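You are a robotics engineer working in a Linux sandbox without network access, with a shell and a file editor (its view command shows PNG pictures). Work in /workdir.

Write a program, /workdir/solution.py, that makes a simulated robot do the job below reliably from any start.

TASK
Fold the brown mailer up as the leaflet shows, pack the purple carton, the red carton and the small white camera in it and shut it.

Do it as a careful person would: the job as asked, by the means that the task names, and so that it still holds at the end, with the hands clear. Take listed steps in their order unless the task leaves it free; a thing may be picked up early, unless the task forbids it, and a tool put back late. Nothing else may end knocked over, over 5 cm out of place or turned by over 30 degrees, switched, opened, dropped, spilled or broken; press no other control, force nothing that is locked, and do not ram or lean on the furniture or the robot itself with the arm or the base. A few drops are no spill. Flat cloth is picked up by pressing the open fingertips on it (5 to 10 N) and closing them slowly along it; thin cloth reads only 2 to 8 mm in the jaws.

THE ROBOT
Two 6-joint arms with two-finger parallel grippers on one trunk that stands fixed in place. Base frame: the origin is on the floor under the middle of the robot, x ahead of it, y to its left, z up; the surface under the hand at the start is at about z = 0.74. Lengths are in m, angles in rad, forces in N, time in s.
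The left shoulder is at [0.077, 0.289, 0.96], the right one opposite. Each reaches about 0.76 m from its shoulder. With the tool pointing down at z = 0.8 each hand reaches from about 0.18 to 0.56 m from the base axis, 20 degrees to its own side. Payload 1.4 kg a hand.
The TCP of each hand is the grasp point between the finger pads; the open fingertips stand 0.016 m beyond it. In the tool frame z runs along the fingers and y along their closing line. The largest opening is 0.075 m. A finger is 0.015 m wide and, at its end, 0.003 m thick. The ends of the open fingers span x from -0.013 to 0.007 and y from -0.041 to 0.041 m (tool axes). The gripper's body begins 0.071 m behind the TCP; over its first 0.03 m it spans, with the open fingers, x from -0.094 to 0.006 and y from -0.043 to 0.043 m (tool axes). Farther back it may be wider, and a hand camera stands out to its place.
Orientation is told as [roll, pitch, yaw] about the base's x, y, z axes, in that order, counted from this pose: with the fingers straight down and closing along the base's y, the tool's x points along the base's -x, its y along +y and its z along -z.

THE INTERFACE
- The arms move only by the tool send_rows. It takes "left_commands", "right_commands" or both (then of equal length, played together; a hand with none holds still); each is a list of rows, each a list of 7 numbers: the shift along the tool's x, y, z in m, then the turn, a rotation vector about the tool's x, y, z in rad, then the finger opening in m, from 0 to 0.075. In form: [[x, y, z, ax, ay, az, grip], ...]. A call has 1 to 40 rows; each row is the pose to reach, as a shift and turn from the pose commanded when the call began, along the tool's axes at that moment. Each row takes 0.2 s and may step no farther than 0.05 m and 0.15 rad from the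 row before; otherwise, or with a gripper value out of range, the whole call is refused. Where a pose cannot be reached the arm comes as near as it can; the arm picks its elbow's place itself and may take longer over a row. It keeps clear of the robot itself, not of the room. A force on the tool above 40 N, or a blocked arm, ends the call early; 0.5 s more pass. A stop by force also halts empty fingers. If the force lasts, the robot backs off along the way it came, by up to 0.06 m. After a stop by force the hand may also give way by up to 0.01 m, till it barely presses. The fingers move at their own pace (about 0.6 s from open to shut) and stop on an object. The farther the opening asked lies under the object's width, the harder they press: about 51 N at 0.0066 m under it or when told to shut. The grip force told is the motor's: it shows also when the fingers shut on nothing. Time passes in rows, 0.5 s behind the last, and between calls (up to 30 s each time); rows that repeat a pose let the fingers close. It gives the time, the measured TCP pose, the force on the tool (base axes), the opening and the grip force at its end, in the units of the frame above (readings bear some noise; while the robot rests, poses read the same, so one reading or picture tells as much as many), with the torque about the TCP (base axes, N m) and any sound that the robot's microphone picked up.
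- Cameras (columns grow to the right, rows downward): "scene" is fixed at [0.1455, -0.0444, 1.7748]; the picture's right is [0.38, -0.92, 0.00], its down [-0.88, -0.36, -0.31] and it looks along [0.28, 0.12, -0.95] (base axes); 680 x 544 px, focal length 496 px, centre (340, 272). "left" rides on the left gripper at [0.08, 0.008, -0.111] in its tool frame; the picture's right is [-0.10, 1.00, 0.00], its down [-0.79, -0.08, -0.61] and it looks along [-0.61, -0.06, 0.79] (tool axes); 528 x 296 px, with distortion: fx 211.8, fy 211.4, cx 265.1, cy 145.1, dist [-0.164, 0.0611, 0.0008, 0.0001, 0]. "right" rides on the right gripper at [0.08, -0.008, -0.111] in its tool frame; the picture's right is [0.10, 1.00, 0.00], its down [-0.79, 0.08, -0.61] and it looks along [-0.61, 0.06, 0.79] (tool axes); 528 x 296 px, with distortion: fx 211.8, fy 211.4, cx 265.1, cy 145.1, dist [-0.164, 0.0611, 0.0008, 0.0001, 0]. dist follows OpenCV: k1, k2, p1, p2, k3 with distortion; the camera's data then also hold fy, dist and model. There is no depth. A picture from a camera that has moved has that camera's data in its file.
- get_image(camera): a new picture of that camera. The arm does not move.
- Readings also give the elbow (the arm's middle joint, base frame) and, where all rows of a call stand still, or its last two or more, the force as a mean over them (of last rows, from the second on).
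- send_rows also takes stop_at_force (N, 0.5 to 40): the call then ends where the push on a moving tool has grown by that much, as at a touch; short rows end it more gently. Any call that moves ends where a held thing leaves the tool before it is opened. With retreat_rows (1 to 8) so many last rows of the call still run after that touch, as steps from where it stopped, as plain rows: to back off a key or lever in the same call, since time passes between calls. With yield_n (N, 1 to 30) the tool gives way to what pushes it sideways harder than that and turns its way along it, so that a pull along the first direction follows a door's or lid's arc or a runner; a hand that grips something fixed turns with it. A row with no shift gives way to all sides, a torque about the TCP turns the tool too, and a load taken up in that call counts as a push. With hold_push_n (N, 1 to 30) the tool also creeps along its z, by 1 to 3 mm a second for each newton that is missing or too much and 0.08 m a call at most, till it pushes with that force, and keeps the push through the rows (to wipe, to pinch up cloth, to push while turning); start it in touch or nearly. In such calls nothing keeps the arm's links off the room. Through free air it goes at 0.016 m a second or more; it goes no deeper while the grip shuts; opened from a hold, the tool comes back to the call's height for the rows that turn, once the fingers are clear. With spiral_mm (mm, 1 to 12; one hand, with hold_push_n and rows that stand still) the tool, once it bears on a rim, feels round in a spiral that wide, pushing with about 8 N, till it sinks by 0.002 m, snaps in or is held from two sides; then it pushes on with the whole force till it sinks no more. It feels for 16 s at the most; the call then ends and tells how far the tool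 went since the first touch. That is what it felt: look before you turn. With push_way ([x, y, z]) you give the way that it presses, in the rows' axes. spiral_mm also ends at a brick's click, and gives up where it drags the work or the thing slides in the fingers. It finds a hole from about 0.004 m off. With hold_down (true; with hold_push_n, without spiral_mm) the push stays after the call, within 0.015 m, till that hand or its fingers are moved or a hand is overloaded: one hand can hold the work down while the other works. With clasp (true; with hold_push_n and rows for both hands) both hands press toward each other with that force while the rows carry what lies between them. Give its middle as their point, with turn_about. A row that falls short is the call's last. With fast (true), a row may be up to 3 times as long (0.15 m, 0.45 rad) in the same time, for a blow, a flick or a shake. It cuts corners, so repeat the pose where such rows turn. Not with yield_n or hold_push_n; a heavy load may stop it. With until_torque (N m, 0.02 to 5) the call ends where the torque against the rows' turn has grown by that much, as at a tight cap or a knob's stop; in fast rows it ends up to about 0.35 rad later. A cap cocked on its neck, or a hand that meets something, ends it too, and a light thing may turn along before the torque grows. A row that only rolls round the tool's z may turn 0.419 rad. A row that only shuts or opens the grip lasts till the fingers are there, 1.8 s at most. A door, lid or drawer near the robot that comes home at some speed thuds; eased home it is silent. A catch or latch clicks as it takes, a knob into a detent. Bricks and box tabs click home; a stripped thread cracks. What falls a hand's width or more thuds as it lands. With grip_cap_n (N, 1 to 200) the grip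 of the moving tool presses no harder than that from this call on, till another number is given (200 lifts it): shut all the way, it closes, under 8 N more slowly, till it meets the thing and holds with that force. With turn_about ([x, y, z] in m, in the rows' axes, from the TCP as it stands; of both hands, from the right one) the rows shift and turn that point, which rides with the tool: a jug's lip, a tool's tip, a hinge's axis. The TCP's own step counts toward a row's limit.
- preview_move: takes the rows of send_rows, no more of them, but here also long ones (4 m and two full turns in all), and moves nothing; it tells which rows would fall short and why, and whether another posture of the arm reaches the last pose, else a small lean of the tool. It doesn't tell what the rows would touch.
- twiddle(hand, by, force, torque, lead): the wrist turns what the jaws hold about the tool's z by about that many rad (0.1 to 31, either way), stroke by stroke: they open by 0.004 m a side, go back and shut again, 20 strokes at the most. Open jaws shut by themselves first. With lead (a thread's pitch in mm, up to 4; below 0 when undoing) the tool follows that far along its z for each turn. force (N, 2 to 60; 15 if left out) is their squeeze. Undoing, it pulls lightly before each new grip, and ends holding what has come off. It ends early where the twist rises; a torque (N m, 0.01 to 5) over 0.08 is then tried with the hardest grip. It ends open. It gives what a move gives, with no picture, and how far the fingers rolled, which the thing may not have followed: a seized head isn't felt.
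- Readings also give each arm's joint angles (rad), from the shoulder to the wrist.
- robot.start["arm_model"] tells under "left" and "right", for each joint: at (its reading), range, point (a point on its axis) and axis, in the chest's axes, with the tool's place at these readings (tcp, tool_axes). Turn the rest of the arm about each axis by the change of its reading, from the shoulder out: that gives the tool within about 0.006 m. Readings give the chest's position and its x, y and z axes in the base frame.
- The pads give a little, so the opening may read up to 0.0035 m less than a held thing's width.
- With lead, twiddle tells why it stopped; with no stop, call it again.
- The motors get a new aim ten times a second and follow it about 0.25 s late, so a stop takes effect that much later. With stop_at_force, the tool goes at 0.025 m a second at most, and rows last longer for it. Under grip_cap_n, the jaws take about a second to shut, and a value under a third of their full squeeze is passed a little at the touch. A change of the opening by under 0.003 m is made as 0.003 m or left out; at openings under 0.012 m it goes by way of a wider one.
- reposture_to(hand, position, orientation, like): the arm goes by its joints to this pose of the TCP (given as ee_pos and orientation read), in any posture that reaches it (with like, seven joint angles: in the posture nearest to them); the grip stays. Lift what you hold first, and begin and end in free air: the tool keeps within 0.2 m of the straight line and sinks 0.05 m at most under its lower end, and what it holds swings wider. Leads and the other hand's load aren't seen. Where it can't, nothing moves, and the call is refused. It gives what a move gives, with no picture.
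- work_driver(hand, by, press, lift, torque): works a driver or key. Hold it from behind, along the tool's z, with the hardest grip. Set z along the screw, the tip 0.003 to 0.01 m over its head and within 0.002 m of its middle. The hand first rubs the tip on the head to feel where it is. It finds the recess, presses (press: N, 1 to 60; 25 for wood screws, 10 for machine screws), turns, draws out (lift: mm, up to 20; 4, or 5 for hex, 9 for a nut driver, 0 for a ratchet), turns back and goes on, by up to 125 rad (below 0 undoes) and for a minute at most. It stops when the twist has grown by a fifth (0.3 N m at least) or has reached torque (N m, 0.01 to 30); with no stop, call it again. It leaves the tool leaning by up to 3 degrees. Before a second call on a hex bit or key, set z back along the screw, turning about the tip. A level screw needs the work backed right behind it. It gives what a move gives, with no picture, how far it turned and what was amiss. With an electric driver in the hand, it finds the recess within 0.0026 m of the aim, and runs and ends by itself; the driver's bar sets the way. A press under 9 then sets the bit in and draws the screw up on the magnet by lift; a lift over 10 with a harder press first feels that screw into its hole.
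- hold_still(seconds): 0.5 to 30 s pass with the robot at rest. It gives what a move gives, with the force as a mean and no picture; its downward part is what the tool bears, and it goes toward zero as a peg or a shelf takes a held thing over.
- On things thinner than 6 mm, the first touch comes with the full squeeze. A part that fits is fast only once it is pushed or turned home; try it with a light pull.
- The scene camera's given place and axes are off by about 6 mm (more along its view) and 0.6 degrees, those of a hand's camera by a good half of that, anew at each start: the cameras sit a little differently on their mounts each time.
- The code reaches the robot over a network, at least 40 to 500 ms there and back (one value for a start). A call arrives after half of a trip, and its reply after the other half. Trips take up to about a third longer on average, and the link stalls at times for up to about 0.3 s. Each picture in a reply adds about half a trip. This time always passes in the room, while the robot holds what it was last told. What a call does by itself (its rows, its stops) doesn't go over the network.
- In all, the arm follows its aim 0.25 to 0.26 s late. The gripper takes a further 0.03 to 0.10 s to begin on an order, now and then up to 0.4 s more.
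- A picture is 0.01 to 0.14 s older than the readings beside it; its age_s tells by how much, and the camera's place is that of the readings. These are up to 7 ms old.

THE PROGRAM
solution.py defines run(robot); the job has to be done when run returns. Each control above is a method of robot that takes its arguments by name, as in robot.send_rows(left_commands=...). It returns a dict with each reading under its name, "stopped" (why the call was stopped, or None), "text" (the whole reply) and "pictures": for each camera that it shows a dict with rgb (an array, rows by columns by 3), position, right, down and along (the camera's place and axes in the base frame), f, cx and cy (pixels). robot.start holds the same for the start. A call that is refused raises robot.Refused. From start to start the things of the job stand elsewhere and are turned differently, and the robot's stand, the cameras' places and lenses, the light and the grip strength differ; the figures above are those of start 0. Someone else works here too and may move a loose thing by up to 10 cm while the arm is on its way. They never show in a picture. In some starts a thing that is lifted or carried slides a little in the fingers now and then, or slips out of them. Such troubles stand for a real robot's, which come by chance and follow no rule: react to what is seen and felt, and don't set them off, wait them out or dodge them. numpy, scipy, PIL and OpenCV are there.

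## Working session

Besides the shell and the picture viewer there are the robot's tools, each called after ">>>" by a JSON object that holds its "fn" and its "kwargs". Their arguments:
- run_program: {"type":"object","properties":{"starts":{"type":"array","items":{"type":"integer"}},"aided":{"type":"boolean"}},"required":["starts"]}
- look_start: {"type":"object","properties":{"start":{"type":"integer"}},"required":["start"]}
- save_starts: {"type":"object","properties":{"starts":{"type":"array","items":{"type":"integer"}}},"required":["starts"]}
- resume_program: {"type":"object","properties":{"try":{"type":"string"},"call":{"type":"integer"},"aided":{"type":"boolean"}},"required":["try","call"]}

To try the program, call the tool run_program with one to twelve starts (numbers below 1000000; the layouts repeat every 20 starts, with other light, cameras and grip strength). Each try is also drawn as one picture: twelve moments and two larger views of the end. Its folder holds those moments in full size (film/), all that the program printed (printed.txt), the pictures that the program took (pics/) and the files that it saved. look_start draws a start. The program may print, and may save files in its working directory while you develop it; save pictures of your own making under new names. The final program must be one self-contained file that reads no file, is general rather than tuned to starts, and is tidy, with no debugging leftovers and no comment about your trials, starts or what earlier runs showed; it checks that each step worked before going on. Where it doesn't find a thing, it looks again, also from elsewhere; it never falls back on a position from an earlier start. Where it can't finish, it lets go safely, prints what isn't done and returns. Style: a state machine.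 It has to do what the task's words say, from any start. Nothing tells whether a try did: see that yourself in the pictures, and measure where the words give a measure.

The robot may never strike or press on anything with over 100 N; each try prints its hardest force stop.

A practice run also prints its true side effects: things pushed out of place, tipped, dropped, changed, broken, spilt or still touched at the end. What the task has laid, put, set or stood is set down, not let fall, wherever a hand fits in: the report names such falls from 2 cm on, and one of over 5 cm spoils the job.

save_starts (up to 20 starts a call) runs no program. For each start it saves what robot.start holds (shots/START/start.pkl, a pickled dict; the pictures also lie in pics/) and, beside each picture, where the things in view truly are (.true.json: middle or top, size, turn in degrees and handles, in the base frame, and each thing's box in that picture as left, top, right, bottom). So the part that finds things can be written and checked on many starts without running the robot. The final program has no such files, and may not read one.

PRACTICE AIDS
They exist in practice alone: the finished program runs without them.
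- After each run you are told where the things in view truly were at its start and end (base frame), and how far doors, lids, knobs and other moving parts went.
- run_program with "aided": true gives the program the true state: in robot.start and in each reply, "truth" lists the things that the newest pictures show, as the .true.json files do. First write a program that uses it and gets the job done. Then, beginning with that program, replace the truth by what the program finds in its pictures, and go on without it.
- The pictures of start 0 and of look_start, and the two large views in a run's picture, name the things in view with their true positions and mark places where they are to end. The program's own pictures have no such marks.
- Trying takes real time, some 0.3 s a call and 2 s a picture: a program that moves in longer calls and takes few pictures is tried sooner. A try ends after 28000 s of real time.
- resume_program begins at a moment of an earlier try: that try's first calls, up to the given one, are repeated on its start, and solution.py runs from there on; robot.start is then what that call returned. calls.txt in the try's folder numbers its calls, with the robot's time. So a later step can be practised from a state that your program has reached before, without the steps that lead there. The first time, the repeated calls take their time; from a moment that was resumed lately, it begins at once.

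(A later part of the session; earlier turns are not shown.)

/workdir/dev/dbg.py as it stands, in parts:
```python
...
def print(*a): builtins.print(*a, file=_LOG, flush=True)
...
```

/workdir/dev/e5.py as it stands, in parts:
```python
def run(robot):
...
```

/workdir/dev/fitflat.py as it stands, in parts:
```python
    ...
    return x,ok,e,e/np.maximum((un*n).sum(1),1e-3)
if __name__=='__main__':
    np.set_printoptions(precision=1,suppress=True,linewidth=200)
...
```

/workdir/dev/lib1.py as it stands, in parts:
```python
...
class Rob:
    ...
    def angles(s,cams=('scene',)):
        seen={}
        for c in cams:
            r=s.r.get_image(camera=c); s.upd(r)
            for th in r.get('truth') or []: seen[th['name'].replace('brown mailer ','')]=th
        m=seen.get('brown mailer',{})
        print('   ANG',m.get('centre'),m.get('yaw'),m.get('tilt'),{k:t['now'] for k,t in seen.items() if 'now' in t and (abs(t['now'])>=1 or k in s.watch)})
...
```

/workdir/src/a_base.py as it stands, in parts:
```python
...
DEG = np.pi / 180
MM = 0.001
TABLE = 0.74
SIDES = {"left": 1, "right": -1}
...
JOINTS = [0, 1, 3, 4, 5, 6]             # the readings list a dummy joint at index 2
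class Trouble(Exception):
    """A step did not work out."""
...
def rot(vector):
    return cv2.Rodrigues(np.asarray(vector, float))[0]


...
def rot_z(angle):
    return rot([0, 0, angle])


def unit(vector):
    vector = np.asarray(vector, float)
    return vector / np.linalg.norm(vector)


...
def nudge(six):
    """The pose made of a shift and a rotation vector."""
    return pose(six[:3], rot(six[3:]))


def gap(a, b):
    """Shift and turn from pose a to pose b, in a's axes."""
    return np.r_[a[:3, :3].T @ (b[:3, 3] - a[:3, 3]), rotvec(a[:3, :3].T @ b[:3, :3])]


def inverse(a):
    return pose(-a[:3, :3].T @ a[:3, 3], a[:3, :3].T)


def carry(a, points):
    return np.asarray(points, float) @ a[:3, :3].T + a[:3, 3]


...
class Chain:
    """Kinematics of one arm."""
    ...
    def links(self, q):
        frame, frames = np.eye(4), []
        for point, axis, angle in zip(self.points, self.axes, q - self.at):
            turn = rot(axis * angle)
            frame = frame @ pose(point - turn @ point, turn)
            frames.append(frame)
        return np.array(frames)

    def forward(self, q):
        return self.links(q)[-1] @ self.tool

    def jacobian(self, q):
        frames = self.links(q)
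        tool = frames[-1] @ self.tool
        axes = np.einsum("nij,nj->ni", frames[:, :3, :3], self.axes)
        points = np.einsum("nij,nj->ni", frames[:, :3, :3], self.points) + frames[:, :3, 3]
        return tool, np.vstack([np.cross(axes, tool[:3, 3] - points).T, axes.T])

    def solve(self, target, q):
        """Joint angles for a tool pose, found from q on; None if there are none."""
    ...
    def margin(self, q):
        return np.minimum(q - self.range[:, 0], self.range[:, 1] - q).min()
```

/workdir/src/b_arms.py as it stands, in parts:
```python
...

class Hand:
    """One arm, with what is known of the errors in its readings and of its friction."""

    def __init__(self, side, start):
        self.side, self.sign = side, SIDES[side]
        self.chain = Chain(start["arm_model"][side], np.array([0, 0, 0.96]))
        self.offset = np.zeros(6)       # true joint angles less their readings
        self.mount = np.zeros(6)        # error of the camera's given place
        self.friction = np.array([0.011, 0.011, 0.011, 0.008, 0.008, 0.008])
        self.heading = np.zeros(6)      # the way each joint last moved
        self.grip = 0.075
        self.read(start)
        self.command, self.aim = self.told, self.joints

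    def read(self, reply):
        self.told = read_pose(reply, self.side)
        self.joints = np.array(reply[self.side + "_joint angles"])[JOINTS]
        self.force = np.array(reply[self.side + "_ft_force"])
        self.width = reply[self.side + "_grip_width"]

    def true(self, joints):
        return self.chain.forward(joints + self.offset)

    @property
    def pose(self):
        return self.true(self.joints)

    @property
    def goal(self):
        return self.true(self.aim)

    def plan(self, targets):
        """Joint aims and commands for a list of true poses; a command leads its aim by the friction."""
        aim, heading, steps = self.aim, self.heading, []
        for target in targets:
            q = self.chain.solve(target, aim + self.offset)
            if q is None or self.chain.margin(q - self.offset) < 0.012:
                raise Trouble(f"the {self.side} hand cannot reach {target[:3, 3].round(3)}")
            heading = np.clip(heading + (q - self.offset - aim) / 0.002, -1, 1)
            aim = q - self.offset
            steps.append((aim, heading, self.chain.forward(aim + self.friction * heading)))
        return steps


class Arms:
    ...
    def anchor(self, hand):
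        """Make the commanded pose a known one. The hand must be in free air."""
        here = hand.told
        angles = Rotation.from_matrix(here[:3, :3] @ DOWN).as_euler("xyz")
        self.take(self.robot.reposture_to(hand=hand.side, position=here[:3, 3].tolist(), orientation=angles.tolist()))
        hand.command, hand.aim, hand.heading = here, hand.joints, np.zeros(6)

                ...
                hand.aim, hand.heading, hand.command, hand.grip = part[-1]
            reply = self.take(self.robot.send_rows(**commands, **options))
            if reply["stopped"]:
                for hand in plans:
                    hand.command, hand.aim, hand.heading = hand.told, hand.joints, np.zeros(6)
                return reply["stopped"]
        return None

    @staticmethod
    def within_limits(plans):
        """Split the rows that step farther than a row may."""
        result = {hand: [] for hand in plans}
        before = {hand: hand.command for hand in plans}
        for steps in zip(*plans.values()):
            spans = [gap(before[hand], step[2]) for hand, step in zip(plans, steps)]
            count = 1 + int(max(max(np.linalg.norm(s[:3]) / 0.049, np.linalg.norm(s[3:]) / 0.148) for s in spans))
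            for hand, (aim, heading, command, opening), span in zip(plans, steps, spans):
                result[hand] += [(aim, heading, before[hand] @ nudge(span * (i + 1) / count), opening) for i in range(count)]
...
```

```bash
cd /workdir && sed -i 's/self.friction = np.array(\[0.011, 0.011, 0.011, 0.008, 0.008, 0.008\])/self.friction = np.array([0.005, 0.014, 0.010, 0.008, 0.008, 0.009])/; s/margin(q - self.offset) < 0.012/margin(q - self.offset) < 0.04/' src/b_arms.py && cat > src/c_model.py <<'E'


# ---------------------------------------------------------------- the mailer

CARD = 2.6      # thickness; the mailer's measures are in mm


def corner(centre, radius, first, last):
    return [(centre[0] + radius * np.cos(a), centre[1] + radius * np.sin(a)) for a in np.radians(np.linspace(first, last, 5))]


def cut_panels():
    """The flat blank: u runs towards the lid, v to the left.

    Each panel has its parent, a point and the axis of its crease, and an outline that starts with the crease.
    """
    panels = {
        "base": (None, (0, 0), (0, 0), [(-61.5, -103.5), (61.5, -103.5), (61.5, 103.5), (-61.5, 103.5)]),
        "front": ("base", (-61.5, 0), (0, 1),
                  [(-61.5, -99.7), (-61.5, 99.7), (-132, 99.7), *corner((-132, 0), 10, 90, -90), (-132, -99.7)]),
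        "back": ("base", (61.5, 0), (0, -1), [(61.5, 99.7), (61.5, -99.7), (132.5, -99.7), (132.5, 99.7)]),
        "lid": ("back", (132.5, 0), (0, -1), [(132.5, 92), (132.5, -92), (252, -92), (252, 92)]),
        "tuck": ("lid", (252, 0), (0, -1),
                 [(252, 88), (252, -88), *corner((297, -68), 20, -90, 0), *corner((297, 68), 20, 0, 90)]),
    }
    for side, sign in SIDES.items():
        for name, parent, crease, outline in [
            ("front ear", "front", 99.7, [(-130.5, 99.7), (-64.5, 99.7), (-64.5, 156), (-116, 156), (-130.5, 130)]),
            ("back ear", "back", 99.7, [(64.5, 99.7), (130.5, 99.7), (130.5, 130), (116, 156), (64.5, 156)]),
            ("outer", "base", 103.5, [(-61.5, 103.5), (61.5, 103.5), (61.5, 174.5), (-61.5, 174.5)]),
            ("top", side + " outer", 174.5, [(-58, 174.5), (58, 174.5), (58, 181.5), (-58, 181.5)]),
            ("inner", side + " top", 181.5, [(-58, 181.5), (58, 181.5), (56, 250), (-56, 250)]),
            ("wing", "lid", 92, [(134, 92), (245, 92), (225, 153), (187, 153), (168, 143), (152, 128), (140, 111)]),
        ]:
            outline = [(u, sign * v) for u, v in outline]
            if sign < 0:
                outline = outline[1::-1] + outline[:1:-1]
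            panels[f"{side} {name}"] = (parent, (0, sign * crease), (sign, 0), outline)
    return {name: (parent, np.array([*point, CARD / 2]) * MM, np.array([*axis, 0.0]), np.array(outline) * MM)
            for name, (parent, point, axis, outline) in panels.items()}


PANELS = cut_panels()


def panel_frames(base, angles):
    """For each panel, the pose that takes it from its place in the flat blank to the base frame."""
    frames = {"base": base}
    for name, (parent, point, axis, _) in PANELS.items():
        if parent:
            turn = rot(axis * angles.get(name, 0.0) * DEG)
            frames[name] = frames[parent] @ pose(point - turn @ point, turn)
    return frames


def on_table(x, y, yaw):
    return pose([x, y, TABLE], rot_z(yaw))
E
cat > src/d_calib.py <<'E'


# ---------------------------------------------------------------- pictures

class View:
    """A picture with the place of its camera."""

    def __init__(self, picture, hand=None):
        self.rgb, self.hand = picture["rgb"], hand
        self.focal = np.array([picture["f"], picture.get("fy", picture["f"])])
        self.centre = np.array([picture["cx"], picture["cy"]])
        self.dist = np.array(picture.get("dist", np.zeros(5)))
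        u, _, v = np.linalg.svd(np.array([picture["right"], picture["down"], picture["along"]]).T)
        self.given = pose(picture["position"], u @ v)
        if hand:
            self.joints, self.width = hand.joints, hand.width
            self.seat = inverse(hand.chain.forward(hand.joints)) @ self.given
        self.place = self.expected()
        logs = np.log(cv2.GaussianBlur(self.rgb.astype(np.float32), (0, 0), 0.8) + 4)
        self.light = logs.mean(axis=2)
        self.warmth = logs @ np.float32([1, -1.5, 0.5])     # higher on card than on the table, in light and shade

    def expected(self):
        if not self.hand:
            return self.given
        return self.hand.true(self.joints) @ self.seat @ nudge(self.hand.mount)

    def project(self, points, place=None):
        local = carry(inverse(self.place if place is None else place), points)
        depth = np.maximum(local[..., 2], 1e-3)
        x, y = local[..., 0] / depth, local[..., 1] / depth
        k1, k2, p1, p2, _ = self.dist
        r2 = np.minimum(x * x + y * y, 9.0)
        scale = 1 + k1 * r2 + k2 * r2 * r2
        flat = np.stack([x * scale + 2 * p1 * x * y + p2 * (r2 + 2 * x * x),
                         y * scale + p1 * (r2 + 2 * y * y) + 2 * p2 * x * y], axis=-1)
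        return np.clip(flat * self.focal + self.centre, -5000, 5000)

    def own_gripper(self):
        """Mask of the pixels that the camera's own gripper covers."""
        mask = np.zeros(self.rgb.shape[:2], np.uint8)
        if self.hand:
            for sign in (1, -1):
                finger = np.array([(7, 0, 16), (7, 3, 16), (-8, 0, 16), (7, 0, -70), (7, 27, -60), (-94, 0, -60),
                                   (-94, 25, -60), (7, 27, -75)]) * MM
                pixels = self.project((finger + [0, self.width / 2, 0]) * [1, sign, 1], self.seat @ nudge(self.hand.mount))
                cv2.fillConvexPoly(mask, cv2.convexHull(pixels.astype(np.int32)), 1)
            mask[222:, 130:400] = 1
            mask = cv2.dilate(mask, np.ones((17, 17), np.uint8))
        return mask > 0


def blank_rim():
    """Points along the rim of the flat blank, and their outward directions."""
    outlines = [(outline / MM).astype(np.float32) for *_, outline in PANELS.values()]
    points, normals = [], []
    for outline in outlines:
        for a, b in zip(outline, np.roll(outline, -1, axis=0)):
            count = max(1, int(np.linalg.norm(b - a) / 4))
            normal = unit([b[1] - a[1], a[0] - b[0]])
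            for point in a + (b - a) * ((np.arange(count) + 0.5) / count)[:, None]:
                if all(cv2.pointPolygonTest(other, tuple(point + normal * out), False) < 0
                       for other in outlines for out in (2, 5, 8)):
                    points.append([*point, CARD])
                    normals.append([*normal, 0])
    return np.array(points) * MM, np.array(normals)


RIM, RIM_OUT = blank_rim()
STEP_KERNEL = np.r_[np.linspace(0.4, 1, 8), 0, -np.linspace(1, 0.4, 8)] / 5.6


def find_steps(image, pixels, normals, radius, highest):
    """Offset along each normal, and height, of the best downward step in an image."""
    along = np.arange(-radius - 4, radius + 4.01, 0.5)
    tangents = normals[:, ::-1] * [-1, 1]
    profile = 0
    for aside in (-2, 0, 2):
        line = (pixels + aside * tangents)[:, None] + normals[:, None] * along[:, None]
        profile = profile + map_coordinates(image, [line[..., 1], line[..., 0]], order=1, mode="nearest") / 3
    steps = np.lib.stride_tricks.sliding_window_view(profile, len(STEP_KERNEL), axis=1) @ STEP_KERNEL
    steps[steps > highest] = 0
    along = along[8:-8]
    best = (steps * np.exp(-(along / radius) ** 2 / 2)).argmax(axis=1)
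    height = steps[np.arange(len(best)), best]
    weight = np.maximum(steps - 0.7 * height[:, None], 0) * (np.abs(along - along[best][:, None]) < 2.1)
    return (weight * along).sum(axis=1) / (weight.sum(axis=1) + 1e-9), height


def fit_to_blank(view, blank):
    """The camera's place in the frame of the flat blank, how sure that is, and the number of rim points that agree."""
    start = inverse(blank) @ view.place
    hidden = view.own_gripper()
    size = np.array(hidden.shape[::-1])
    change = np.zeros(6)
    for radius in (14, 14, 10, 7, 5, 4, 3, 3):
        place = start @ nudge(change)
        pixels = view.project(RIM, place)
        tangents = view.project(RIM + np.cross(RIM_OUT, [0, 0, MM]), place) - pixels
        normals = tangents[:, ::-1] * [1, -1] / (np.linalg.norm(tangents, axis=1)[:, None] + 1e-9)
        normals *= np.sign(((view.project(RIM + RIM_OUT * MM, place) - pixels) * normals).sum(axis=1))[:, None]
        seen = np.all((pixels > 6) & (pixels < size - 6), axis=1)
        seen[seen] = ~hidden[pixels[seen, 1].astype(int), pixels[seen, 0].astype(int)]
        offsets, heights = find_steps(view.warmth, pixels, normals, radius, 0.16)
        seen &= heights > 0.03
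        slopes = np.stack([((view.project(RIM, start @ nudge(change + d * 1e-4)) - pixels) * normals).sum(axis=1) / 1e-4
                           for d in np.eye(6)], axis=1)
        prior = np.diag(1 / np.repeat([0.01, 0.05], 3) ** 2) * radius ** 2 / 4
        weights = seen * 1.0
        for _ in range(6):
            knowledge = slopes.T @ (weights[:, None] * slopes)
            step = np.linalg.solve(knowledge + prior, slopes.T @ (weights * offsets) - prior @ change)
            misses = offsets - slopes @ step
            weights = seen / (1 + (4 * misses / radius) ** 2)
        change += step
    spread = np.linalg.inv(knowledge / 9 + prior * 0.01)
    return start @ nudge(change), spread, int((seen & (np.abs(misses) < 1)).sum())


FINGERTIP = np.array([5.5, 1.5, 16]) * MM       # the corner that stands highest in the hand's picture


def find_fingertips(views):
    """Pixels of the two fingertips, which stay dark in all of a hand's pictures."""
    view = views[0]
    bright = np.percentile([cv2.GaussianBlur(v.rgb[..., 0].astype(np.float32), (0, 0), 0.6) for v in views], 75, axis=0)
    found = []
    for sign in (1, -1):
        point = (FINGERTIP + [0, view.width / 2, 0]) * [1, sign, 1]
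        left, top = np.round(view.project(point, view.seat)).astype(int) - 20
        patch = cv2.resize(bright[top:top + 52, left:left + 40], None, fx=4, fy=4, interpolation=cv2.INTER_CUBIC)
        dark = np.percentile(patch[-40:], 15)
        rows = np.percentile(patch[:80], 30)
        _, labels = cv2.connectedComponents((patch < 0.55 * dark + 0.45 * rows).astype(np.uint8))
        counts = np.bincount(labels[-8:].ravel(), minlength=2)
        ys, xs = np.nonzero(labels == 1 + counts[1:].argmax())
        if len(ys) > 500 and ys.min() > 4:
            apex = np.array([xs[ys < ys.min() + 6].mean(), ys.min()])
            found.append((point, (apex + 0.5) / 4 - 0.5 + [left, top]))
    return found
E
cat > tmp/cal.py <<'E'
import pickle,sys
for f in('a_base','b_arms','c_model','d_calib'): exec(open(f'/workdir/src/{f}.py').read())
np.set_printoptions(precision=1,suppress=True,linewidth=200)
out={}
def load(run):
    D=pickle.load(open(f'/workdir/runs/{run}/log.pkl','rb'))
    st=pickle.load(open(f'/workdir/shots/{run.split("start")[1]}/start.pkl','rb'))
    if run<'008':
        T={t['name']:t for l in D for t in l['truth']}; log=[l for l in D if l['cam']!='scene']
        for l in log: l['joints']=np.array(l['last'][l['cam']+'_joint angles'])[JOINTS]
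    else: am,T,log=D
    return st,T,log
for run in['003_start16','003_start8','003_start9','008_start11','008_start16','008_start7']:
    st,T,log=load(run)
    c=np.array(T['brown mailer']['centre']); d=np.array(T['brown mailer left inner wall']['centre'])-T['brown mailer right inner wall']['centre']; yaw=np.arctan2(d[1],d[0])-np.pi/2
    B=on_table(c[0],c[1],yaw)
    for side in SIDES:
        h=Hand(side,st); vs=[]
        for l in log:
            if l['cam']!=side: continue
            h.joints=l['joints']; h.width=.075; vs.append(View(l['pic'],h))
        tips=find_fingertips(vs[:5]); tips2=find_fingertips(vs[5:10])
        res=[]
        for v in vs:
            pl,cov,n=fit_to_blank(v,B); v.place=B@pl; pl,cov,n=fit_to_blank(v,B); res.append((v.joints,v.seat,B@pl,cov,n))
        print(run,side,[r[-1] for r in res],[px-vs[0].project(p,vs[0].seat) for p,px in tips],[a[1]-b[1] for a,b in zip(tips,tips2)])
        vs[0].rgb=vs[0].light=vs[0].warmth=None
        out[run,side]=(st['arm_model'][side],res,tips,dict(focal=vs[0].focal,centre=vs[0].centre,dist=vs[0].dist))
pickle.dump(out,open('/workdir/tmp/cal2.pkl','wb'))
E
time python3 tmp/cal.py
```

```text
003_start16 left [281, 134, 153, 166, 142, 131, 136, 148, 150, 173, 121, 222] [array([-2.1, -1.9]), array([-4.5, -0.9])] [array([-0.2, -0.8]), array([ 0.1, -0.2])]
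003_start16 right [271, 118, 143, 143, 131, 152, 144, 150, 143, 97, 133, 239] [array([2. , 4.1]), array([-3.1,  3.4])] [array([0.1, 0. ]), array([0.2, 0.2])]
003_start8 left [262, 150, 173, 153, 113, 144, 122, 153, 166, 170, 112, 228] [array([ 5.6, -4.5]), array([ 5.2, -5. ])] [array([ 0.2, -0.2]), array([-0.3, -0.5])]
003_start8 right [245, 138, 169, 145, 138, 115, 109, 159, 142, 171, 158, 224] [array([-12.4,   1.6]), array([-3.5,  2.3])] [array([-9.6, -1.8]), array([ 0.8, -0.5])]
003_start9 left [273, 221, 165, 150, 123, 155, 170, 210, 168, 209, 63, 195] [array([0.4, 1. ]), array([-0.7,  0.4])] [array([-0.4, -0.5]), array([-0.,  0.])]
003_start9 right [255, 135, 151, 141, 109, 123, 159, 234, 100, 140, 64, 127] [array([-0.7, -4.4]), array([-6.4, -5.2])] [array([ 0. , -0.8]), array([0.3, 0.2])]
008_start11 left [263, 145, 137, 149, 188, 195, 161, 127, 143, 104, 124, 99, 44, 107, 115, 87, 126, 176, 103, 250] [array([ 0.2, -9.3]), array([  0.7, -10.2])] [array([-16.8,   9.2]), array([0., 0.])]
008_start11 right [226, 130, 137, 135, 188, 230, 151, 137, 148, 104, 118, 76, 42, 87, 109, 105, 126, 160, 95, 215] [array([ 1.7, -4.8]), array([-5.5, -5.8])] [array([-0.1,  0.2]), array([-0. ,  0.2])]
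008_start16 left [262, 149, 118, 154, 160, 86, 171, 145, 153, 103, 89, 72, 54, 91, 123, 74, 121, 155, 97, 277] [array([-1.5, -0. ]), array([-3.9,  0.3])] [array([-0.1, -0.2]), array([-0.1,  0. ])]
008_start16 right [241, 131, 136, 144, 183, 230, 148, 122, 147, 95, 116, 86, 45, 77, 110, 104, 120, 152, 71, 233] [array([3.4, 4.7]), array([-1.4,  4.2])] [array([-0.,  0.]), array([0.2, 0.2])]
008_start7 left [270, 149, 99, 153, 135, 152, 144, 124, 146, 106, 123, 54, 50, 100, 106, 72, 75, 144, 101, 265] [array([-1.2, -3.1]), array([-5.1, -2.2])] [array([ 0.1, -0.2]), array([-0.,  0.])]
008_start7 right [254, 160, 155, 151, 196, 241, 167, 150, 160, 114, 134, 115, 66, 114, 77, 121, 138, 170, 118, 217] [array([4.6, 0.2]), array([5.7, 0. ])] [array([-0.1,  0.2]), array([0.1, 0. ])]
real	0m16.763s
user	0m16.087s
sys	0m0.199s
```

```bash
cd /workdir && sed -i 's/bright = np.percentile(\[cv2.GaussianBlur(v.rgb\[..., 0\].astype(np.float32), (0, 0), 0.6) for v in views\], 75, axis=0)/bright = np.max([cv2.GaussianBlur(v.rgb[..., 0].astype(np.float32), (0, 0), 0.6) for v in views], axis=0)/' src/d_calib.py && python3 tmp/cal.py | sed 's/\[[0-9, ]*\]//' | cut -c1-150 && cat > tmp/cal3.py <<'E'
import pickle,sys
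for f in('a_base','b_arms','c_model','d_calib'): exec(open(f'/workdir/src/{f}.py').read())
np.set_printoptions(precision=1,suppress=True,linewidth=200)
out=pickle.load(open('/workdir/tmp/cal2.pkl','rb'))
def grav(ch,q):
    F=ch.links(q); ax=np.einsum("nij,nj->ni",F[:,:3,:3],ch.axes); pt=np.einsum("nij,nj->ni",F[:,:3,:3],ch.points)+F[:,:3,3]; T=F[-1]@ch.tool
    ms=[(1,(pt[1]+pt[2])/2,1.2),(2,(pt[2]+pt[3])/2,1.0),(3,pt[4],0.45),(4,pt[5],0.4),(5,carry(T,[-.03,0,-.1]),0.7)]
    return np.array([sum(np.dot(np.cross(p-pt[j],[0,0,-9.81*m]),ax[j]) for k,p,m in ms if k>=j) for j in range(6)])
def fit(key,flex,play,sel=None,show=False):
    am,res,tips,intr=out[key]; ch=Chain(am,np.array([0,0,.96])); v=View.__new__(View); v.__dict__.update(intr)
    res=[r for r in res if r[4]>70]
    W=[np.linalg.inv(np.linalg.cholesky(r[3]+np.diag(np.repeat([.001,.002],3)**2))) for r in res]
    G=[grav(ch,r[0]) for r in res]
    def one(x,i):
        q,seat,pl,cov,n=res[i]
        return gap(nudge(np.r_[x[12:14],0,0,0,0])@ch.forward(q+x[:6]+flex*G[i]+play*np.tanh(G[i]/.1))@seat@nudge(x[6:12]),pl)
    def f(x):
        r=[W[i]@one(x,i) for i in (sel or range(len(res)))]
        r+=[(px-v.project(p,res[0][1]@nudge(x[6:12])))/.7 for p,px in tips]
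        return np.concatenate(r+[x[:6]/.03,x[6:9]/.003,x[9:12]/.006,x[12:14]/.0005])
    s=least_squares(f,np.zeros(14),loss='soft_l1',x_scale=.01); x=s.x
    E=[]
    for i,(q,seat,pl,cov,n) in enumerate(res):
        Tm=ch.forward(q+x[:6]+flex*G[i]+play*np.tanh(G[i]/.1)); Tt=pl@inverse(seat@nudge(x[6:12])); E.append(np.r_[(Tt[:3,3]-Tm[:3,3])*1000,Tm[:3,:3]@gap(Tm,Tt)[3:]/DEG])
    E=np.array(E)
    if show: print(key,'off',x[:6]/DEG,'mount',x[6:9]*1000,x[9:12]/DEG,'rms',np.sqrt((E**2).mean(0)),'cost %.0f'%s.cost)
    return s.cost,E,x
if __name__=='__main__':
    z=np.zeros(6)
    for k in out: c,E,x=fit(k,z,z,show=True)
    print(fit(('008_start16','left'),z,z)[1])
    keys=[k for k in out if k[0]>'008']
    base=sum(fit(k,z,z)[0] for k in keys); print('base',base)
    for j in(1,2,3,4,5):
        print(j,'flex',[round(sum(fit(k,np.eye(6)[j]*a,z)[0] for k in keys)) for a in ((.002,.005) if j<3 else (.01,.02))],'play',[round(sum(fit(k,z,np.eye(6)[j]*a)[0] for k in keys)) for a in (.004,) if j>2])
E
time python3 tmp/cal3.py
```

```text
003_start16 left  [array([-1.9, -1.2]), array([-4.6, -0.9])] [array([-0. , -0.5]), array([-0.,  0.])]
003_start16 right  [array([1.9, 4.3]), array([-3. ,  3.4])] [array([-0. ,  0.2]), array([0.2, 0.2])]
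003_start8 left  [array([ 5.4, -4.7]), array([ 5.3, -5. ])] [array([-0.2,  0. ]), array([-0.1, -0.2])]
003_start8 right  [array([-2.8,  2.6]), array([1.6, 1. ])] [array([-0.1, -0.5]), array([ 6.2, -2.2])]
003_start9 left  [array([0.4, 0.8]), array([-0.7,  0.4])] [array([-0.6,  0. ]), array([0., 0.])]
003_start9 right  [array([-0.7, -4.4]), array([-6.3, -5.2])] [array([0., 0.]), array([ 0.5, -0.2])]
008_start11 left  [array([-0.1, -8.8]), array([  0.6, -10.2])] [array([-0.2,  0.8]), array([0., 0.])]
008_start11 right  [array([ 1.8, -4.8]), array([-5.5, -5.8])] [array([0. , 0.2]), array([0. , 0.5])]
008_start16 left  [array([-1.7, -0. ]), array([-3.8,  0.3])] [array([-0.4,  0. ]), array([0.1, 0. ])]
008_start16 right  [array([3.5, 5. ]), array([-1.5,  4.2])] [array([-0. ,  0.2]), array([0.2, 0.2])]
008_start7 left  [array([-1.2, -3.1]), array([-5.1, -2.5])] [array([-0.1, -0.2]), array([-0.1, -0.2])]
008_start7 right  [array([ 4.8, -0.1]), array([6., 0.])] [array([0., 0.]), array([0.4, 0. ])]
('003_start16', 'left') off [-0.5  0.5 -0.4  0.2 -1.  -1. ] mount [ 1.9 -1.   2.3] [-0.6  0.1  0.1] rms [1.2 2.2 1.1 0.3 0.3 0.2] cost 23
('003_start16', 'right') off [-1.   0.7 -0.5  1.3 -0.5  0.1] mount [ 0.6 -2.5  5.8] [ 0.3 -0.  -0.2] rms [3.9 2.9 3.1 0.4 0.6 0.2] cost 39
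('003_start8', 'left') off [-0.7  2.3 -2.9  3.8  1.3  2.8] mount [-4.1  2.8  0.3] [-0.3  0.1  0. ] rms [3.  3.2 2.1 0.2 0.3 0.2] cost 44
('003_start8', 'right') off [ 1.   0.7  0.2 -1.8  2.1  0.6] mount [ 0.3 -2.4 -2.7] [-0.5  0.3 -0.2] rms [1.5 2.2 1.4 0.3 0.3 0.2] cost 31
('003_start9', 'left') off [ 0.5  0.2  0.3 -1.2  1.   1.9] mount [-0.2 -2.  -0.9] [-0.6  0.  -0. ] rms [1.6 2.7 1.3 0.5 0.4 0.2] cost 23
('003_start9', 'right') off [-0.3  0.9 -0.7  1.1 -0.1  0.8] mount [2.2 2.5 6. ] [-0.1  0.1 -0. ] rms [2.7 1.9 1.1 0.2 0.5 0.2] cost 24
('008_start11', 'left') off [ 0.3  0.9 -0.7  3.2  1.9  1.8] mount [-0.4  6.7 -2.8] [-0.2 -0.  -0.2] rms [11.5  3.   1.7  0.4  0.6  0.3] cost 81
('008_start11', 'right') off [ 0.6  0.8 -0.6  2.2  2.  -0.4] mount [1.9 3.  7.8] [ 0.1 -0.2 -0.3] rms [8.7 2.5 1.4 0.4 0.5 0.4] cost 67
('008_start16', 'left') off [-0.3  0.1  0.1 -0.2 -0.7 -0.8] mount [ 1.5 -0.1  1.6] [0.  0.  0.2] rms [2.4 2.6 2.1 0.9 0.6 0.3] cost 75
('008_start16', 'right') off [-0.6  0.9 -0.3  1.7 -0.5  0.2] mount [-1.1 -3.2  4.2] [ 0.1  0.4 -0. ] rms [5.7 2.3 2.1 0.3 0.4 0.4] cost 69
('008_start7', 'left') off [-0.7 -0.4  1.4 -1.4 -1.1  0.3] mount [1.9 1.1 2.9] [-0.2  0.1  0. ] rms [2.3 2.7 3.1 0.5 0.3 0.6] cost 66
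('008_start7', 'right') off [ 0.6 -0.3  0.8 -1.9  1.5  0.1] mount [-3.2 -0.6 -4. ] [-0.4 -0.  -0.1] rms [1.7 3.6 1.2 0.4 0.3 0.4] cost 47
[[-0.1 -1.3 -0.7 -0.4 -0.3 -0.1]
 [-0.9 -3.4  1.9  0.1 -0.3  0.3]
 [ 2.9 -0.8  0.5  0.2  0.6  0.2]
 [ 0.2 -1.1 -0.1  0.2 -0.1  0. ]
 [ 0.9 -3.4  1.2 -0.4  0.3  0. ]
 [-0.8 -0.   7.3  3.4 -0.3 -0.4]
 [ 0.6 -2.7  3.9  0.1 -0.1  0.2]
 [ 2.9  1.5 -1.3 -0.4 -0.  -0.5]
 [ 1.2  4.2 -1.2  0.1  0.1 -0.5]
 [-2.  -1.1 -0.3 -0.1 -0.2 -0.1]
 [-6.7  3.9  0.5  0.8 -1.4 -0.6]
 [-4.6 -4.9 -0.9  1.4 -1.7  0.3]
 [ 3.2 -0.6  0.8 -0.5  0.1  0.4]
 [ 1.5 -0.9  0.9 -0.1  0.  -0.1]
 [ 1.2 -0.7  1.5 -0.3  0.4  0.3]
 [ 1.2  3.7 -1.8 -0.  -0.  -0.1]
 [ 1.5  3.4 -1.1  0.2 -0.  -0.4]
 [-1.2 -0.5 -0.3  0.1 -0.8 -0.2]
 [ 0.6 -1.8 -1.3 -0.3 -0.3 -0. ]]
base 405.29921332065476
1 flex [428, 574] play []
2 flex [393, 392] play []
3 flex [355, 373] play [384]
4 flex [416, 432] play [423]
5 flex [404, 402] play [400]
real	0m48.814s
user	0m48.745s
sys	0m0.052s
```

```bash
cd /workdir && cat > tmp/cal4.py <<'E'
exec(open('/workdir/tmp/cal3.py').read().split("def fit(")[0])
keys=[k for k in out if k[0]>'008']
data=[]
for key in keys:
    am,res,tips,intr=out[key]; ch=Chain(am,np.array([0,0,.96])); v=View.__new__(View); v.__dict__.update(intr)
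    log=[l for l in pickle.load(open(f'/workdir/runs/{key[0]}/log.pkl','rb'))[2] if l['cam']==key[1]]
    rows=[]
    for (q,seat,pl,cov,n),l in zip(res,log):
        if n<85: continue
        W=np.linalg.inv(np.linalg.cholesky(cov+np.diag(np.repeat([.0007,.0015],3)**2)))
        C=ch.forward(q)@seat; e=gap(C,pl)
        Jq=np.stack([gap(C,ch.forward(q+d*1e-4)@seat)/1e-4 for d in np.eye(6)],1)
        rows.append((q,seat,pl,W,grav(ch,q),l['heading'],Jq))
    data.append((key,ch,v,tips,rows))
def solve(shared,own,show=False):
    # shared/own: lists of (kind,joint)
    def feat(t,G,hd): return np.eye(6)[t[1]]*{'flex':G[t[1]],'hd':hd[t[1]],'gp':np.tanh(G[t[1]]/.1)}[t[0]]
    ns,no=len(shared),len(own); n1=14+no; N=ns+n1*len(data); x=np.zeros(N)
    for it in range(6):
        H=np.zeros((N,N)); g=np.zeros(N); cost=0; E=[]
        for k,(key,ch,v,tips,rows) in enumerate(data):
            idx=np.r_[np.arange(ns),ns+k*n1+np.arange(n1)]; y=x[ns+k*n1:][:n1]
            for q,seat,pl,W,G,hd,Jq in rows:
                Fs=np.array([feat(t,G,hd) for t in shared]).reshape(-1,6).T; Fo=np.array([feat(t,G,hd) for t in own]).reshape(-1,6).T
                C=nudge(np.r_[y[12:14],0,0,0,0])@ch.forward(q+y[:6]+Fs@x[:ns]+Fo@y[14:])@seat@nudge(y[6:12]); e=gap(C,pl)
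                J=np.hstack([Jq@Fs,Jq,np.eye(6),np.vstack([C[:3,:3].T[:,:2],np.zeros((3,2))]),Jq@Fo]); r=W@e; w=1/(1+r@r/12); cost+=12*np.log(1+r@r/12)
                H[np.ix_(idx,idx)]+=w*(W@J).T@(W@J); g[idx]+=w*(W@J).T@r
                Tt=pl@inverse(seat@nudge(y[6:12])); Tm=C@inverse(seat@nudge(y[6:12])); E.append(np.r_[(Tt[:3,3]-Tm[:3,3])*1000,Tm[:3,:3]@gap(Tm,Tt)[3:]/DEG])
            i=ns+k*n1+6+np.arange(6); seat=rows[0][1]
            for p,px in tips:
                f=lambda m:v.project(p,seat@nudge(m))/.7; r=px/.7-f(y[6:12]); J=np.stack([(f(y[6:12]+d*1e-5)-f(y[6:12]))/1e-5 for d in np.eye(6)],1)
                H[np.ix_(i,i)]+=J.T@J; g[i]+=J.T@r; cost+=r@r
            P=1/np.r_[[.03]*6,[.003]*3,[.006]*3,[.0005]*2,[.02]*no]**2; i=ns+k*n1+np.arange(n1); H[i,i]+=P; g[i]-=P*y; cost+=P@y**2
        H[range(ns),range(ns)]+=1/.05**2
        x+=np.linalg.solve(H,g)
    print(shared,own,'cost %.0f'%cost,'shared',x[:ns]*1000,'med abs',np.median(np.abs(E),0).round(2).tolist())
    if show:
        for k,d in enumerate(data): y=x[ns+k*n1:][:n1]; print(d[0],y[:6]/DEG,y[6:9]*1000,y[9:12]/DEG,y[14:]*1000)
solve([],[])
solve([('hd',j) for j in range(6)],[])
solve([('hd',j) for j in range(6)]+[('flex',j) for j in range(1,6)],[])
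solve([('hd',j) for j in range(6)]+[('flex',j) for j in range(1,6)]+[('gp',j) for j in range(3,6)],[],True)
solve([('flex',j) for j in range(1,6)]+[('gp',j) for j in range(3,6)],[('hd',j) for j in range(6)],True)
solve([('hd',j) for j in range(6)],[('flex',j) for j in range(1,6)],True)
E
time python3 tmp/cal4.py | sed "s/[(')]//g"
```

```text
[] [] cost 1086 shared [] med abs [1.13, 1.87, 1.03, 0.24, 0.28, 0.2]
[hd, 0, hd, 1, hd, 2, hd, 3, hd, 4, hd, 5] [] cost 925 shared [-2.6 -1.2 -1.8 -3.3 -1.4 -2.3] med abs [1.04, 1.42, 1.01, 0.21, 0.23, 0.25]
[hd, 0, hd, 1, hd, 2, hd, 3, hd, 4, hd, 5, flex, 1, flex, 2, flex, 3, flex, 4, flex, 5] [] cost 756 shared [-2.5 -0.5 -0.7 -1.9 -2.4 -1.5 -0.5  1.5 11.5 -7.9 78. ] med abs [1.15, 1.08, 0.95, 0.21, 0.24, 0.22]
[hd, 0, hd, 1, hd, 2, hd, 3, hd, 4, hd, 5, flex, 1, flex, 2, flex, 3, flex, 4, flex, 5, gp, 3, gp, 4, gp, 5] [] cost 734 shared [ -2.7  -0.5  -0.8  -1.8  -1.9  -1.6  -0.3   1.   10.6 -33.2 -51.6   1.6   6.2  12.3] med abs [1.1, 1.15, 0.97, 0.2, 0.25, 0.21]
008_start11, left [-0.   1.9 -3.   3.8  2.2  1.5] [0.4 6.6 0.2] [-0.1 -0.2 -0.3] []
008_start11, right [ 0.4  1.7 -2.5  2.8  2.3 -0.6] [ 1.3  2.7 10.2] [ 0.2  0.  -0.2] []
008_start16, left [-0.5  0.2 -0.3 -0.1 -0.7 -0.9] [ 1.8 -1.   2.8] [-0.3 -0.   0.1] []
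008_start16, right [-0.9  1.2 -1.3  1.8 -0.4 -0. ] [-1.7 -3.2  6.5] [ 0.2  0.5 -0. ] []
008_start7, left [-0.7 -0.4  1.1 -1.5 -1.1  0.3] [2.  0.9 4.1] [-0.2  0.   0. ] []
008_start7, right [ 0.7 -0.3  0.5 -2.   1.5  0.2] [-3.4 -1.2 -2.2] [-0.5 -0.  -0.1] []
[flex, 1, flex, 2, flex, 3, flex, 4, flex, 5, gp, 3, gp, 4, gp, 5] [hd, 0, hd, 1, hd, 2, hd, 3, hd, 4, hd, 5] cost 693 shared [ -0.4   1.4   9.6 -32.4 -57.7   1.9   5.9  13.6] med abs [0.94, 1.27, 0.83, 0.19, 0.22, 0.21]
008_start11, left [-0.   2.  -3.3  3.9  2.2  1.5] [0.3 6.5 0.2] [-0.1 -0.2 -0.3] [-3.2 -1.  -0.9 -4.3 -1.4 -1.7]
008_start11, right [ 0.4  1.7 -2.7  2.8  2.3 -0.6] [ 1.3  2.7 10.2] [ 0.2  0.  -0.2] [-2.6 -0.7 -0.3 -2.9 -2.1 -1.5]
008_start16, left [-0.5  0.3 -0.4 -0.2 -0.7 -0.9] [ 1.7 -1.   2.8] [-0.3  0.   0.1] [-3.2 -0.7 -0.9 -0.3 -2.8 -1.4]
008_start16, right [-0.9  1.3 -1.5  1.8 -0.4 -0. ] [-1.8 -3.3  6.5] [0.1 0.5 0. ] [-2.5  0.6  0.3 -2.6 -2.4 -1.6]
008_start7, left [-0.7 -0.4  1.  -1.5 -1.   0.2] [2.  0.9 4.3] [-0.2  0.1  0. ] [-2.4 -1.  -2.2 -2.3 -2.4 -2.9]
008_start7, right [ 0.8 -0.3  0.4 -2.   1.4  0.3] [-3.3 -1.  -2.3] [-0.4 -0.1 -0.1] [-1.8 -0.1 -1.1  0.1 -0.7 -0.9]
[hd, 0, hd, 1, hd, 2, hd, 3, hd, 4, hd, 5] [flex, 1, flex, 2, flex, 3, flex, 4, flex, 5] cost 719 shared [-2.6 -0.5 -0.5 -1.4 -2.3 -2.1] med abs [1.09, 1.13, 1.03, 0.22, 0.23, 0.22]
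008_start11, left [-0.   2.2 -2.4  4.   2.2  1.5] [0.2 6.3 0.4] [-0.2 -0.2 -0.3] [ -0.6  -2.3  19.2 -17.7   3.6]
008_start11, right [ 0.4  2.5 -2.5  2.9  2.3 -0.5] [1.5 2.7 9.8] [ 0.1 -0.  -0.3] [ -1.4   0.2  13.1 -17.    8.4]
008_start16, left [-0.5 -0.1 -0.5 -0.1 -0.7 -0.9] [ 1.9 -1.1  3.4] [-0.3 -0.1  0.1] [-0.1  2.5 10.4  4.9  3.7]
008_start16, right [-0.8  1.4 -1.2  1.9 -0.4 -0. ] [-1.7 -3.4  6.6] [ 0.1  0.5 -0. ] [-0.5  0.2 12.6 -9.6 10.5]
008_start7, left [-0.7 -0.9  1.  -1.5 -1.1  0.3] [1.9 0.8 4.9] [-0.2  0.1  0.1] [ 0.1  2.6 12.7 -1.9 13.6]
008_start7, right [ 0.8 -1.1  0.2 -1.9  1.5  0.2] [-3.6 -1.2 -1.6] [-0.5  0.1 -0.1] [0.8 3.  8.8 6.7 7.5]
real	0m2.217s
user	0m2.331s
sys	0m0.071s
```

```bash
cd /workdir && python3 - <<'E'
import re
s=open('src/b_arms.py').read()
s=s.replace('''class Hand:
    """One arm''','''FRICTION = np.array([0.005, 0.014, 0.010, 0.008, 0.008, 0.009])     # a motor trails its command by this
PLAY = np.array([0.0026, 0.0005, 0.0007, 0.0019, 0.0024, 0.0017])   # and the joint its motor by this


class Hand:
    """One arm''')
s=s.replace("        self.friction = np.array([0.005, 0.014, 0.010, 0.008, 0.008, 0.009])\n","")
s=s.replace('''    def true(self, joints):
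        return self.chain.forward(joints + self.offset)

    @property
    def pose(self):
        return self.true(self.joints)

    @property
    def goal(self):
        return self.true(self.aim)
''','''    def bend(self, joints, heading):
        """What play, and the hand's weight on the wrist, add to the motors' angles."""
        frames = self.chain.links(joints)
        weight_at = 0.55 * carry(frames[4], self.chain.points[5]) + 0.45 * carry(frames[5] @ self.chain.tool, [-0.03, 0, -0.1])
        lever = weight_at - carry(frames[3], self.chain.points[3])
        torque = np.cross(lever, [0, 0, -15.0]) @ frames[3, :3, :3] @ self.chain.axes[3]
        return np.array([0, 0, 0, 0.011 * torque, 0, 0]) - PLAY * heading

    def true(self, joints, heading):
        return self.chain.forward(joints + self.bend(joints, heading) + self.offset)

    @property
    def pose(self):
        return self.true(self.joints, self.heading)

    @property
    def goal(self):
        return self.true(self.aim, self.heading)
''')
s=s.replace('''        aim, heading, steps = self.aim, self.heading, []
        for target in targets:
            q = self.chain.solve(target, aim + self.offset)
            if q is None or self.chain.margin(q - self.offset) < 0.04:
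                raise Trouble(f"the {self.side} hand cannot reach {target[:3, 3].round(3)}")
            heading = np.clip(heading + (q - self.offset - aim) / 0.002, -1, 1)
            aim = q - self.offset
            steps.append((aim, heading, self.chain.forward(aim + self.friction * heading)))
''','''        heading, steps = self.heading, []
        before = self.aim + self.bend(self.aim, heading) + self.offset
        for target in targets:
            q = self.chain.solve(target, before)
            if q is None or self.chain.margin(q - self.offset) < 0.04:
                raise Trouble(f"the {self.side} hand cannot reach {target[:3, 3].round(3)}")
            heading = np.clip(heading + (q - before) / 0.002, -1, 1)
            aim, before = q - self.offset - self.bend(q, heading), q
            steps.append((aim, heading, self.chain.forward(aim + FRICTION * heading)))
''')
s=s.replace('''    @staticmethod
    def within_limits''','''    def look(self, camera):
        return View(self.robot.get_image(camera=camera)["pictures"][camera], self.hands.get(camera))

    @staticmethod
    def within_limits''')
open('src/b_arms.py','w').write(s)
s=open('src/d_calib.py').read()
s=s.replace('''            self.joints, self.width = hand.joints, hand.width
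''','''            self.joints, self.width = hand.joints + hand.bend(hand.joints, hand.heading), hand.width
''')
s=s.replace("return self.hand.true(self.joints) @ self.seat @ nudge(self.hand.mount)","return self.hand.chain.forward(self.joints + self.hand.offset) @ self.seat @ nudge(self.hand.mount)")
s=s.replace("[5.5, 1.5, 16]","[6, 0.7, 16]")
s=s.replace('''    def own_gripper(self):''','''    def shows(self, pixels):
        """Which of these pixels are in the picture and not on the camera's own gripper."""
        seen = np.all((pixels > 6) & (pixels < np.array(self.free.shape[::-1]) - 6), axis=-1)
        seen[seen] = self.free[pixels[seen, 1].astype(int), pixels[seen, 0].astype(int)]
        return seen

    def own_gripper(self):''')
s=s.replace('''in light and shade
''','''in light and shade
        self.free = ~self.own_gripper()
''')
s=s.replace('''    hidden = view.own_gripper()
    size = np.array(hidden.shape[::-1])
''','')
s=s.replace('''        seen = np.all((pixels > 6) & (pixels < size - 6), axis=1)
        seen[seen] = ~hidden[pixels[seen, 1].astype(int), pixels[seen, 0].astype(int)]
''','''        seen = view.shows(pixels)
''')
s=s.replace('''def fit_to_blank(view, blank):''','''def search_blank(view):
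    """Rough pose of the flat blank as this picture has it, and the share of its rim that shows there."""
    cell, reach = 0.004, 4
    xs, ys = np.arange(-0.1, 0.95, cell), np.arange(-0.6, 0.7, cell)
    ground = np.stack([*np.meshgrid(xs, ys, indexing="ij"), np.full((len(xs), len(ys)), TABLE)], axis=-1)
    pixels = view.project(ground).astype(np.float32)
    warmth = cv2.GaussianBlur(cv2.remap(view.warmth, pixels[..., 0], pixels[..., 1], cv2.INTER_LINEAR), (0, 0), 1)
    seen = view.shows(pixels)
    steps = []
    for angle in np.arange(16) * np.pi / 8:
        shift = np.round(np.array([np.cos(angle), np.sin(angle)]) * reach).astype(int)
        step = np.roll(warmth, shift, (0, 1)) - np.roll(warmth, -shift, (0, 1))
        valid = np.roll(seen, shift, (0, 1)) & np.roll(seen, -shift, (0, 1))
        steps.append(np.where(valid, np.where(step < 0.17, np.clip(step / 0.06, -0.5, 1), 0) - 0.2, 0).astype(np.float32))
    rows, columns = slice(65, 175), slice(90, 230)      # where the mailer's middle may lie
    best = (-1, None)
    for yaw in np.radians(np.arange(-45, 46, 3)):
        cells = np.round(RIM[::2] @ rot_z(yaw).T / cell).astype(int)
        ways = np.round((np.arctan2(RIM_OUT[::2, 1], RIM_OUT[::2, 0]) + yaw) * 8 / np.pi).astype(int) % 16
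        score = sum(steps[way][rows.start + i:rows.stop + i, columns.start + j:columns.stop + j]
                    for (i, j, _), way in zip(cells, ways)) / len(cells)
        i, j = np.unravel_index(score.argmax(), score.shape)
        if score[i, j] > best[0]:
            best = (score[i, j], on_table(xs[rows][i], ys[columns][j], yaw))
    return best[::-1]


def fit_to_blank(view, blank):''')
s+='''

def calibrate(hands, sightings, blank):
    """Fit joint offsets, camera mounts and the blank's pose to the sightings of the blank. Returns that pose."""
    tips = {hand: find_fingertips([view for view, *_ in sightings if view.hand is hand]) for hand in hands}
    seats = {view.hand: view for view, *_ in sightings}
    weights = [np.linalg.inv(np.linalg.cholesky(spread + np.diag(np.repeat([0.001, 0.002], 3) ** 2)))
               for _, _, spread in sightings]
    usual = np.r_[[0.1, 0.1, 0.3], np.tile(np.repeat([0.03, 0.03, 0.003, 0.006], 3), len(hands))]

    def apply(values):
        for hand, part in zip(hands, values[3:].reshape(-1, 12)):
            hand.offset, hand.mount = part[:6], part[6:]
        return blank @ nudge([values[0], values[1], 0, 0, 0, values[2]])

    def misses(scaled):
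        base = apply(scaled * usual)
        result = [scaled]
        result += [weight @ gap(view.expected(), base @ place) for (view, place, _), weight in zip(sightings, weights)]
        result += [(pixel - seats[hand].project(point, seats[hand].seat @ nudge(hand.mount))) / 0.7
                   for hand in hands for point, pixel in tips[hand]]
        return np.concatenate(result)

    return apply(least_squares(misses, np.zeros(len(usual)), loss="soft_l1", f_scale=2, ftol=1e-4).x * usual)
'''
open('src/d_calib.py','w').write(s)
E
cat > tmp/loc.py <<'E'
import pickle,sys,time,json
for f in('a_base','b_arms','c_model','d_calib'): exec(open(f'/workdir/src/{f}.py').read())
np.set_printoptions(precision=1,suppress=True,linewidth=200)
for s in range(20):
    st=pickle.load(open(f'/workdir/shots/{s}/start.pkl','rb'))
    T={t['name']:t for c in('scene','left','right') for t in json.load(open(f'/workdir/shots/{s}/pics/000_{c}.true.json'))['things']}
    m=T.get('brown mailer')
    if m is None: print(s,'no truth'); continue
    B=on_table(*m['centre'][:2],(m['yaw']+90)*DEG); o=[]
    for side in SIDES:
        h=Hand(side,st); v=View(st['pictures'][side],h); t=time.time(); b,sc=search_blank(v); pl,cov,n=fit_to_blank(v,b); g=gap(B,b)
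        o.append('%.2f %s %4.0f n=%d'%(sc,np.round(g[:2]*1000),g[5]/DEG,n))
    print(s,' | '.join(o),'%.1fs'%(time.time()-t))
E
python3 tmp/loc.py
```

```text
0 0.43 [10. -9.]   -1 n=240 | 0.39 [-6. -5.]    5 n=250 0.1s
1 0.45 [-2.  0.]   -4 n=286 | 0.39 [-30.   6.]   -1 n=257 0.1s
2 0.45 [  8. -17.]    3 n=259 | 0.31 [12. 19.]    0 n=201 0.1s
3 0.52 [  3. -15.]    2 n=298 | 0.32 [17. 26.]   -1 n=263 0.1s
4 0.35 [11. -1.]    4 n=194 | 0.32 [-5. -6.]    1 n=200 0.1s
5 0.44 [4. 8.]    5 n=248 | 0.38 [-5. -3.]   -4 n=226 0.1s
6 0.52 [  5. -17.]   -2 n=300 | 0.54 [34.  2.]   -5 n=295 0.1s
7 0.41 [-6. 16.]   -1 n=231 | 0.43 [-12.   6.]   -1 n=253 0.1s
8 0.43 [  6. -10.]   -3 n=225 | 0.48 [-2.  6.]    0 n=270 0.1s
9 0.56 [-17.  -2.]    0 n=307 | 0.53 [3. 4.]    0 n=297 0.1s
10 0.35 [  4. -30.]    4 n=233 | 0.49 [-9. -2.]    4 n=286 0.1s
11 0.52 [  0. -30.]   -1 n=309 | 0.28 [11.  6.]   -1 n=227 0.1s
12 0.30 [-17.   3.]    2 n=176 | 0.20 [-52. -49.]    5 n=136 0.1s
13 0.50 [  0. -20.]    0 n=309 | 0.32 [ -4. -16.]    0 n=222 0.1s
14 0.39 [-14.  22.]   -2 n=233 | 0.27 [-20. -22.]    1 n=147 0.1s
15 0.41 [-8. 15.]    2 n=234 | 0.29 [-10.  -1.]   -1 n=170 0.1s
16 0.50 [-1.  5.]   -2 n=282 | 0.23 [-16. -35.]    1 n=187 0.1s
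17 0.45 [  3. -16.]    0 n=283 | 0.32 [18. 15.]    0 n=178 0.1s
18 0.44 [  8. -11.]    4 n=280 | 0.35 [ -9. -10.]   -2 n=234 0.1s
19 0.40 [-22.   0.]   -2 n=257 | 0.20 [66. 41.]   -5 n=109 0.1s
```

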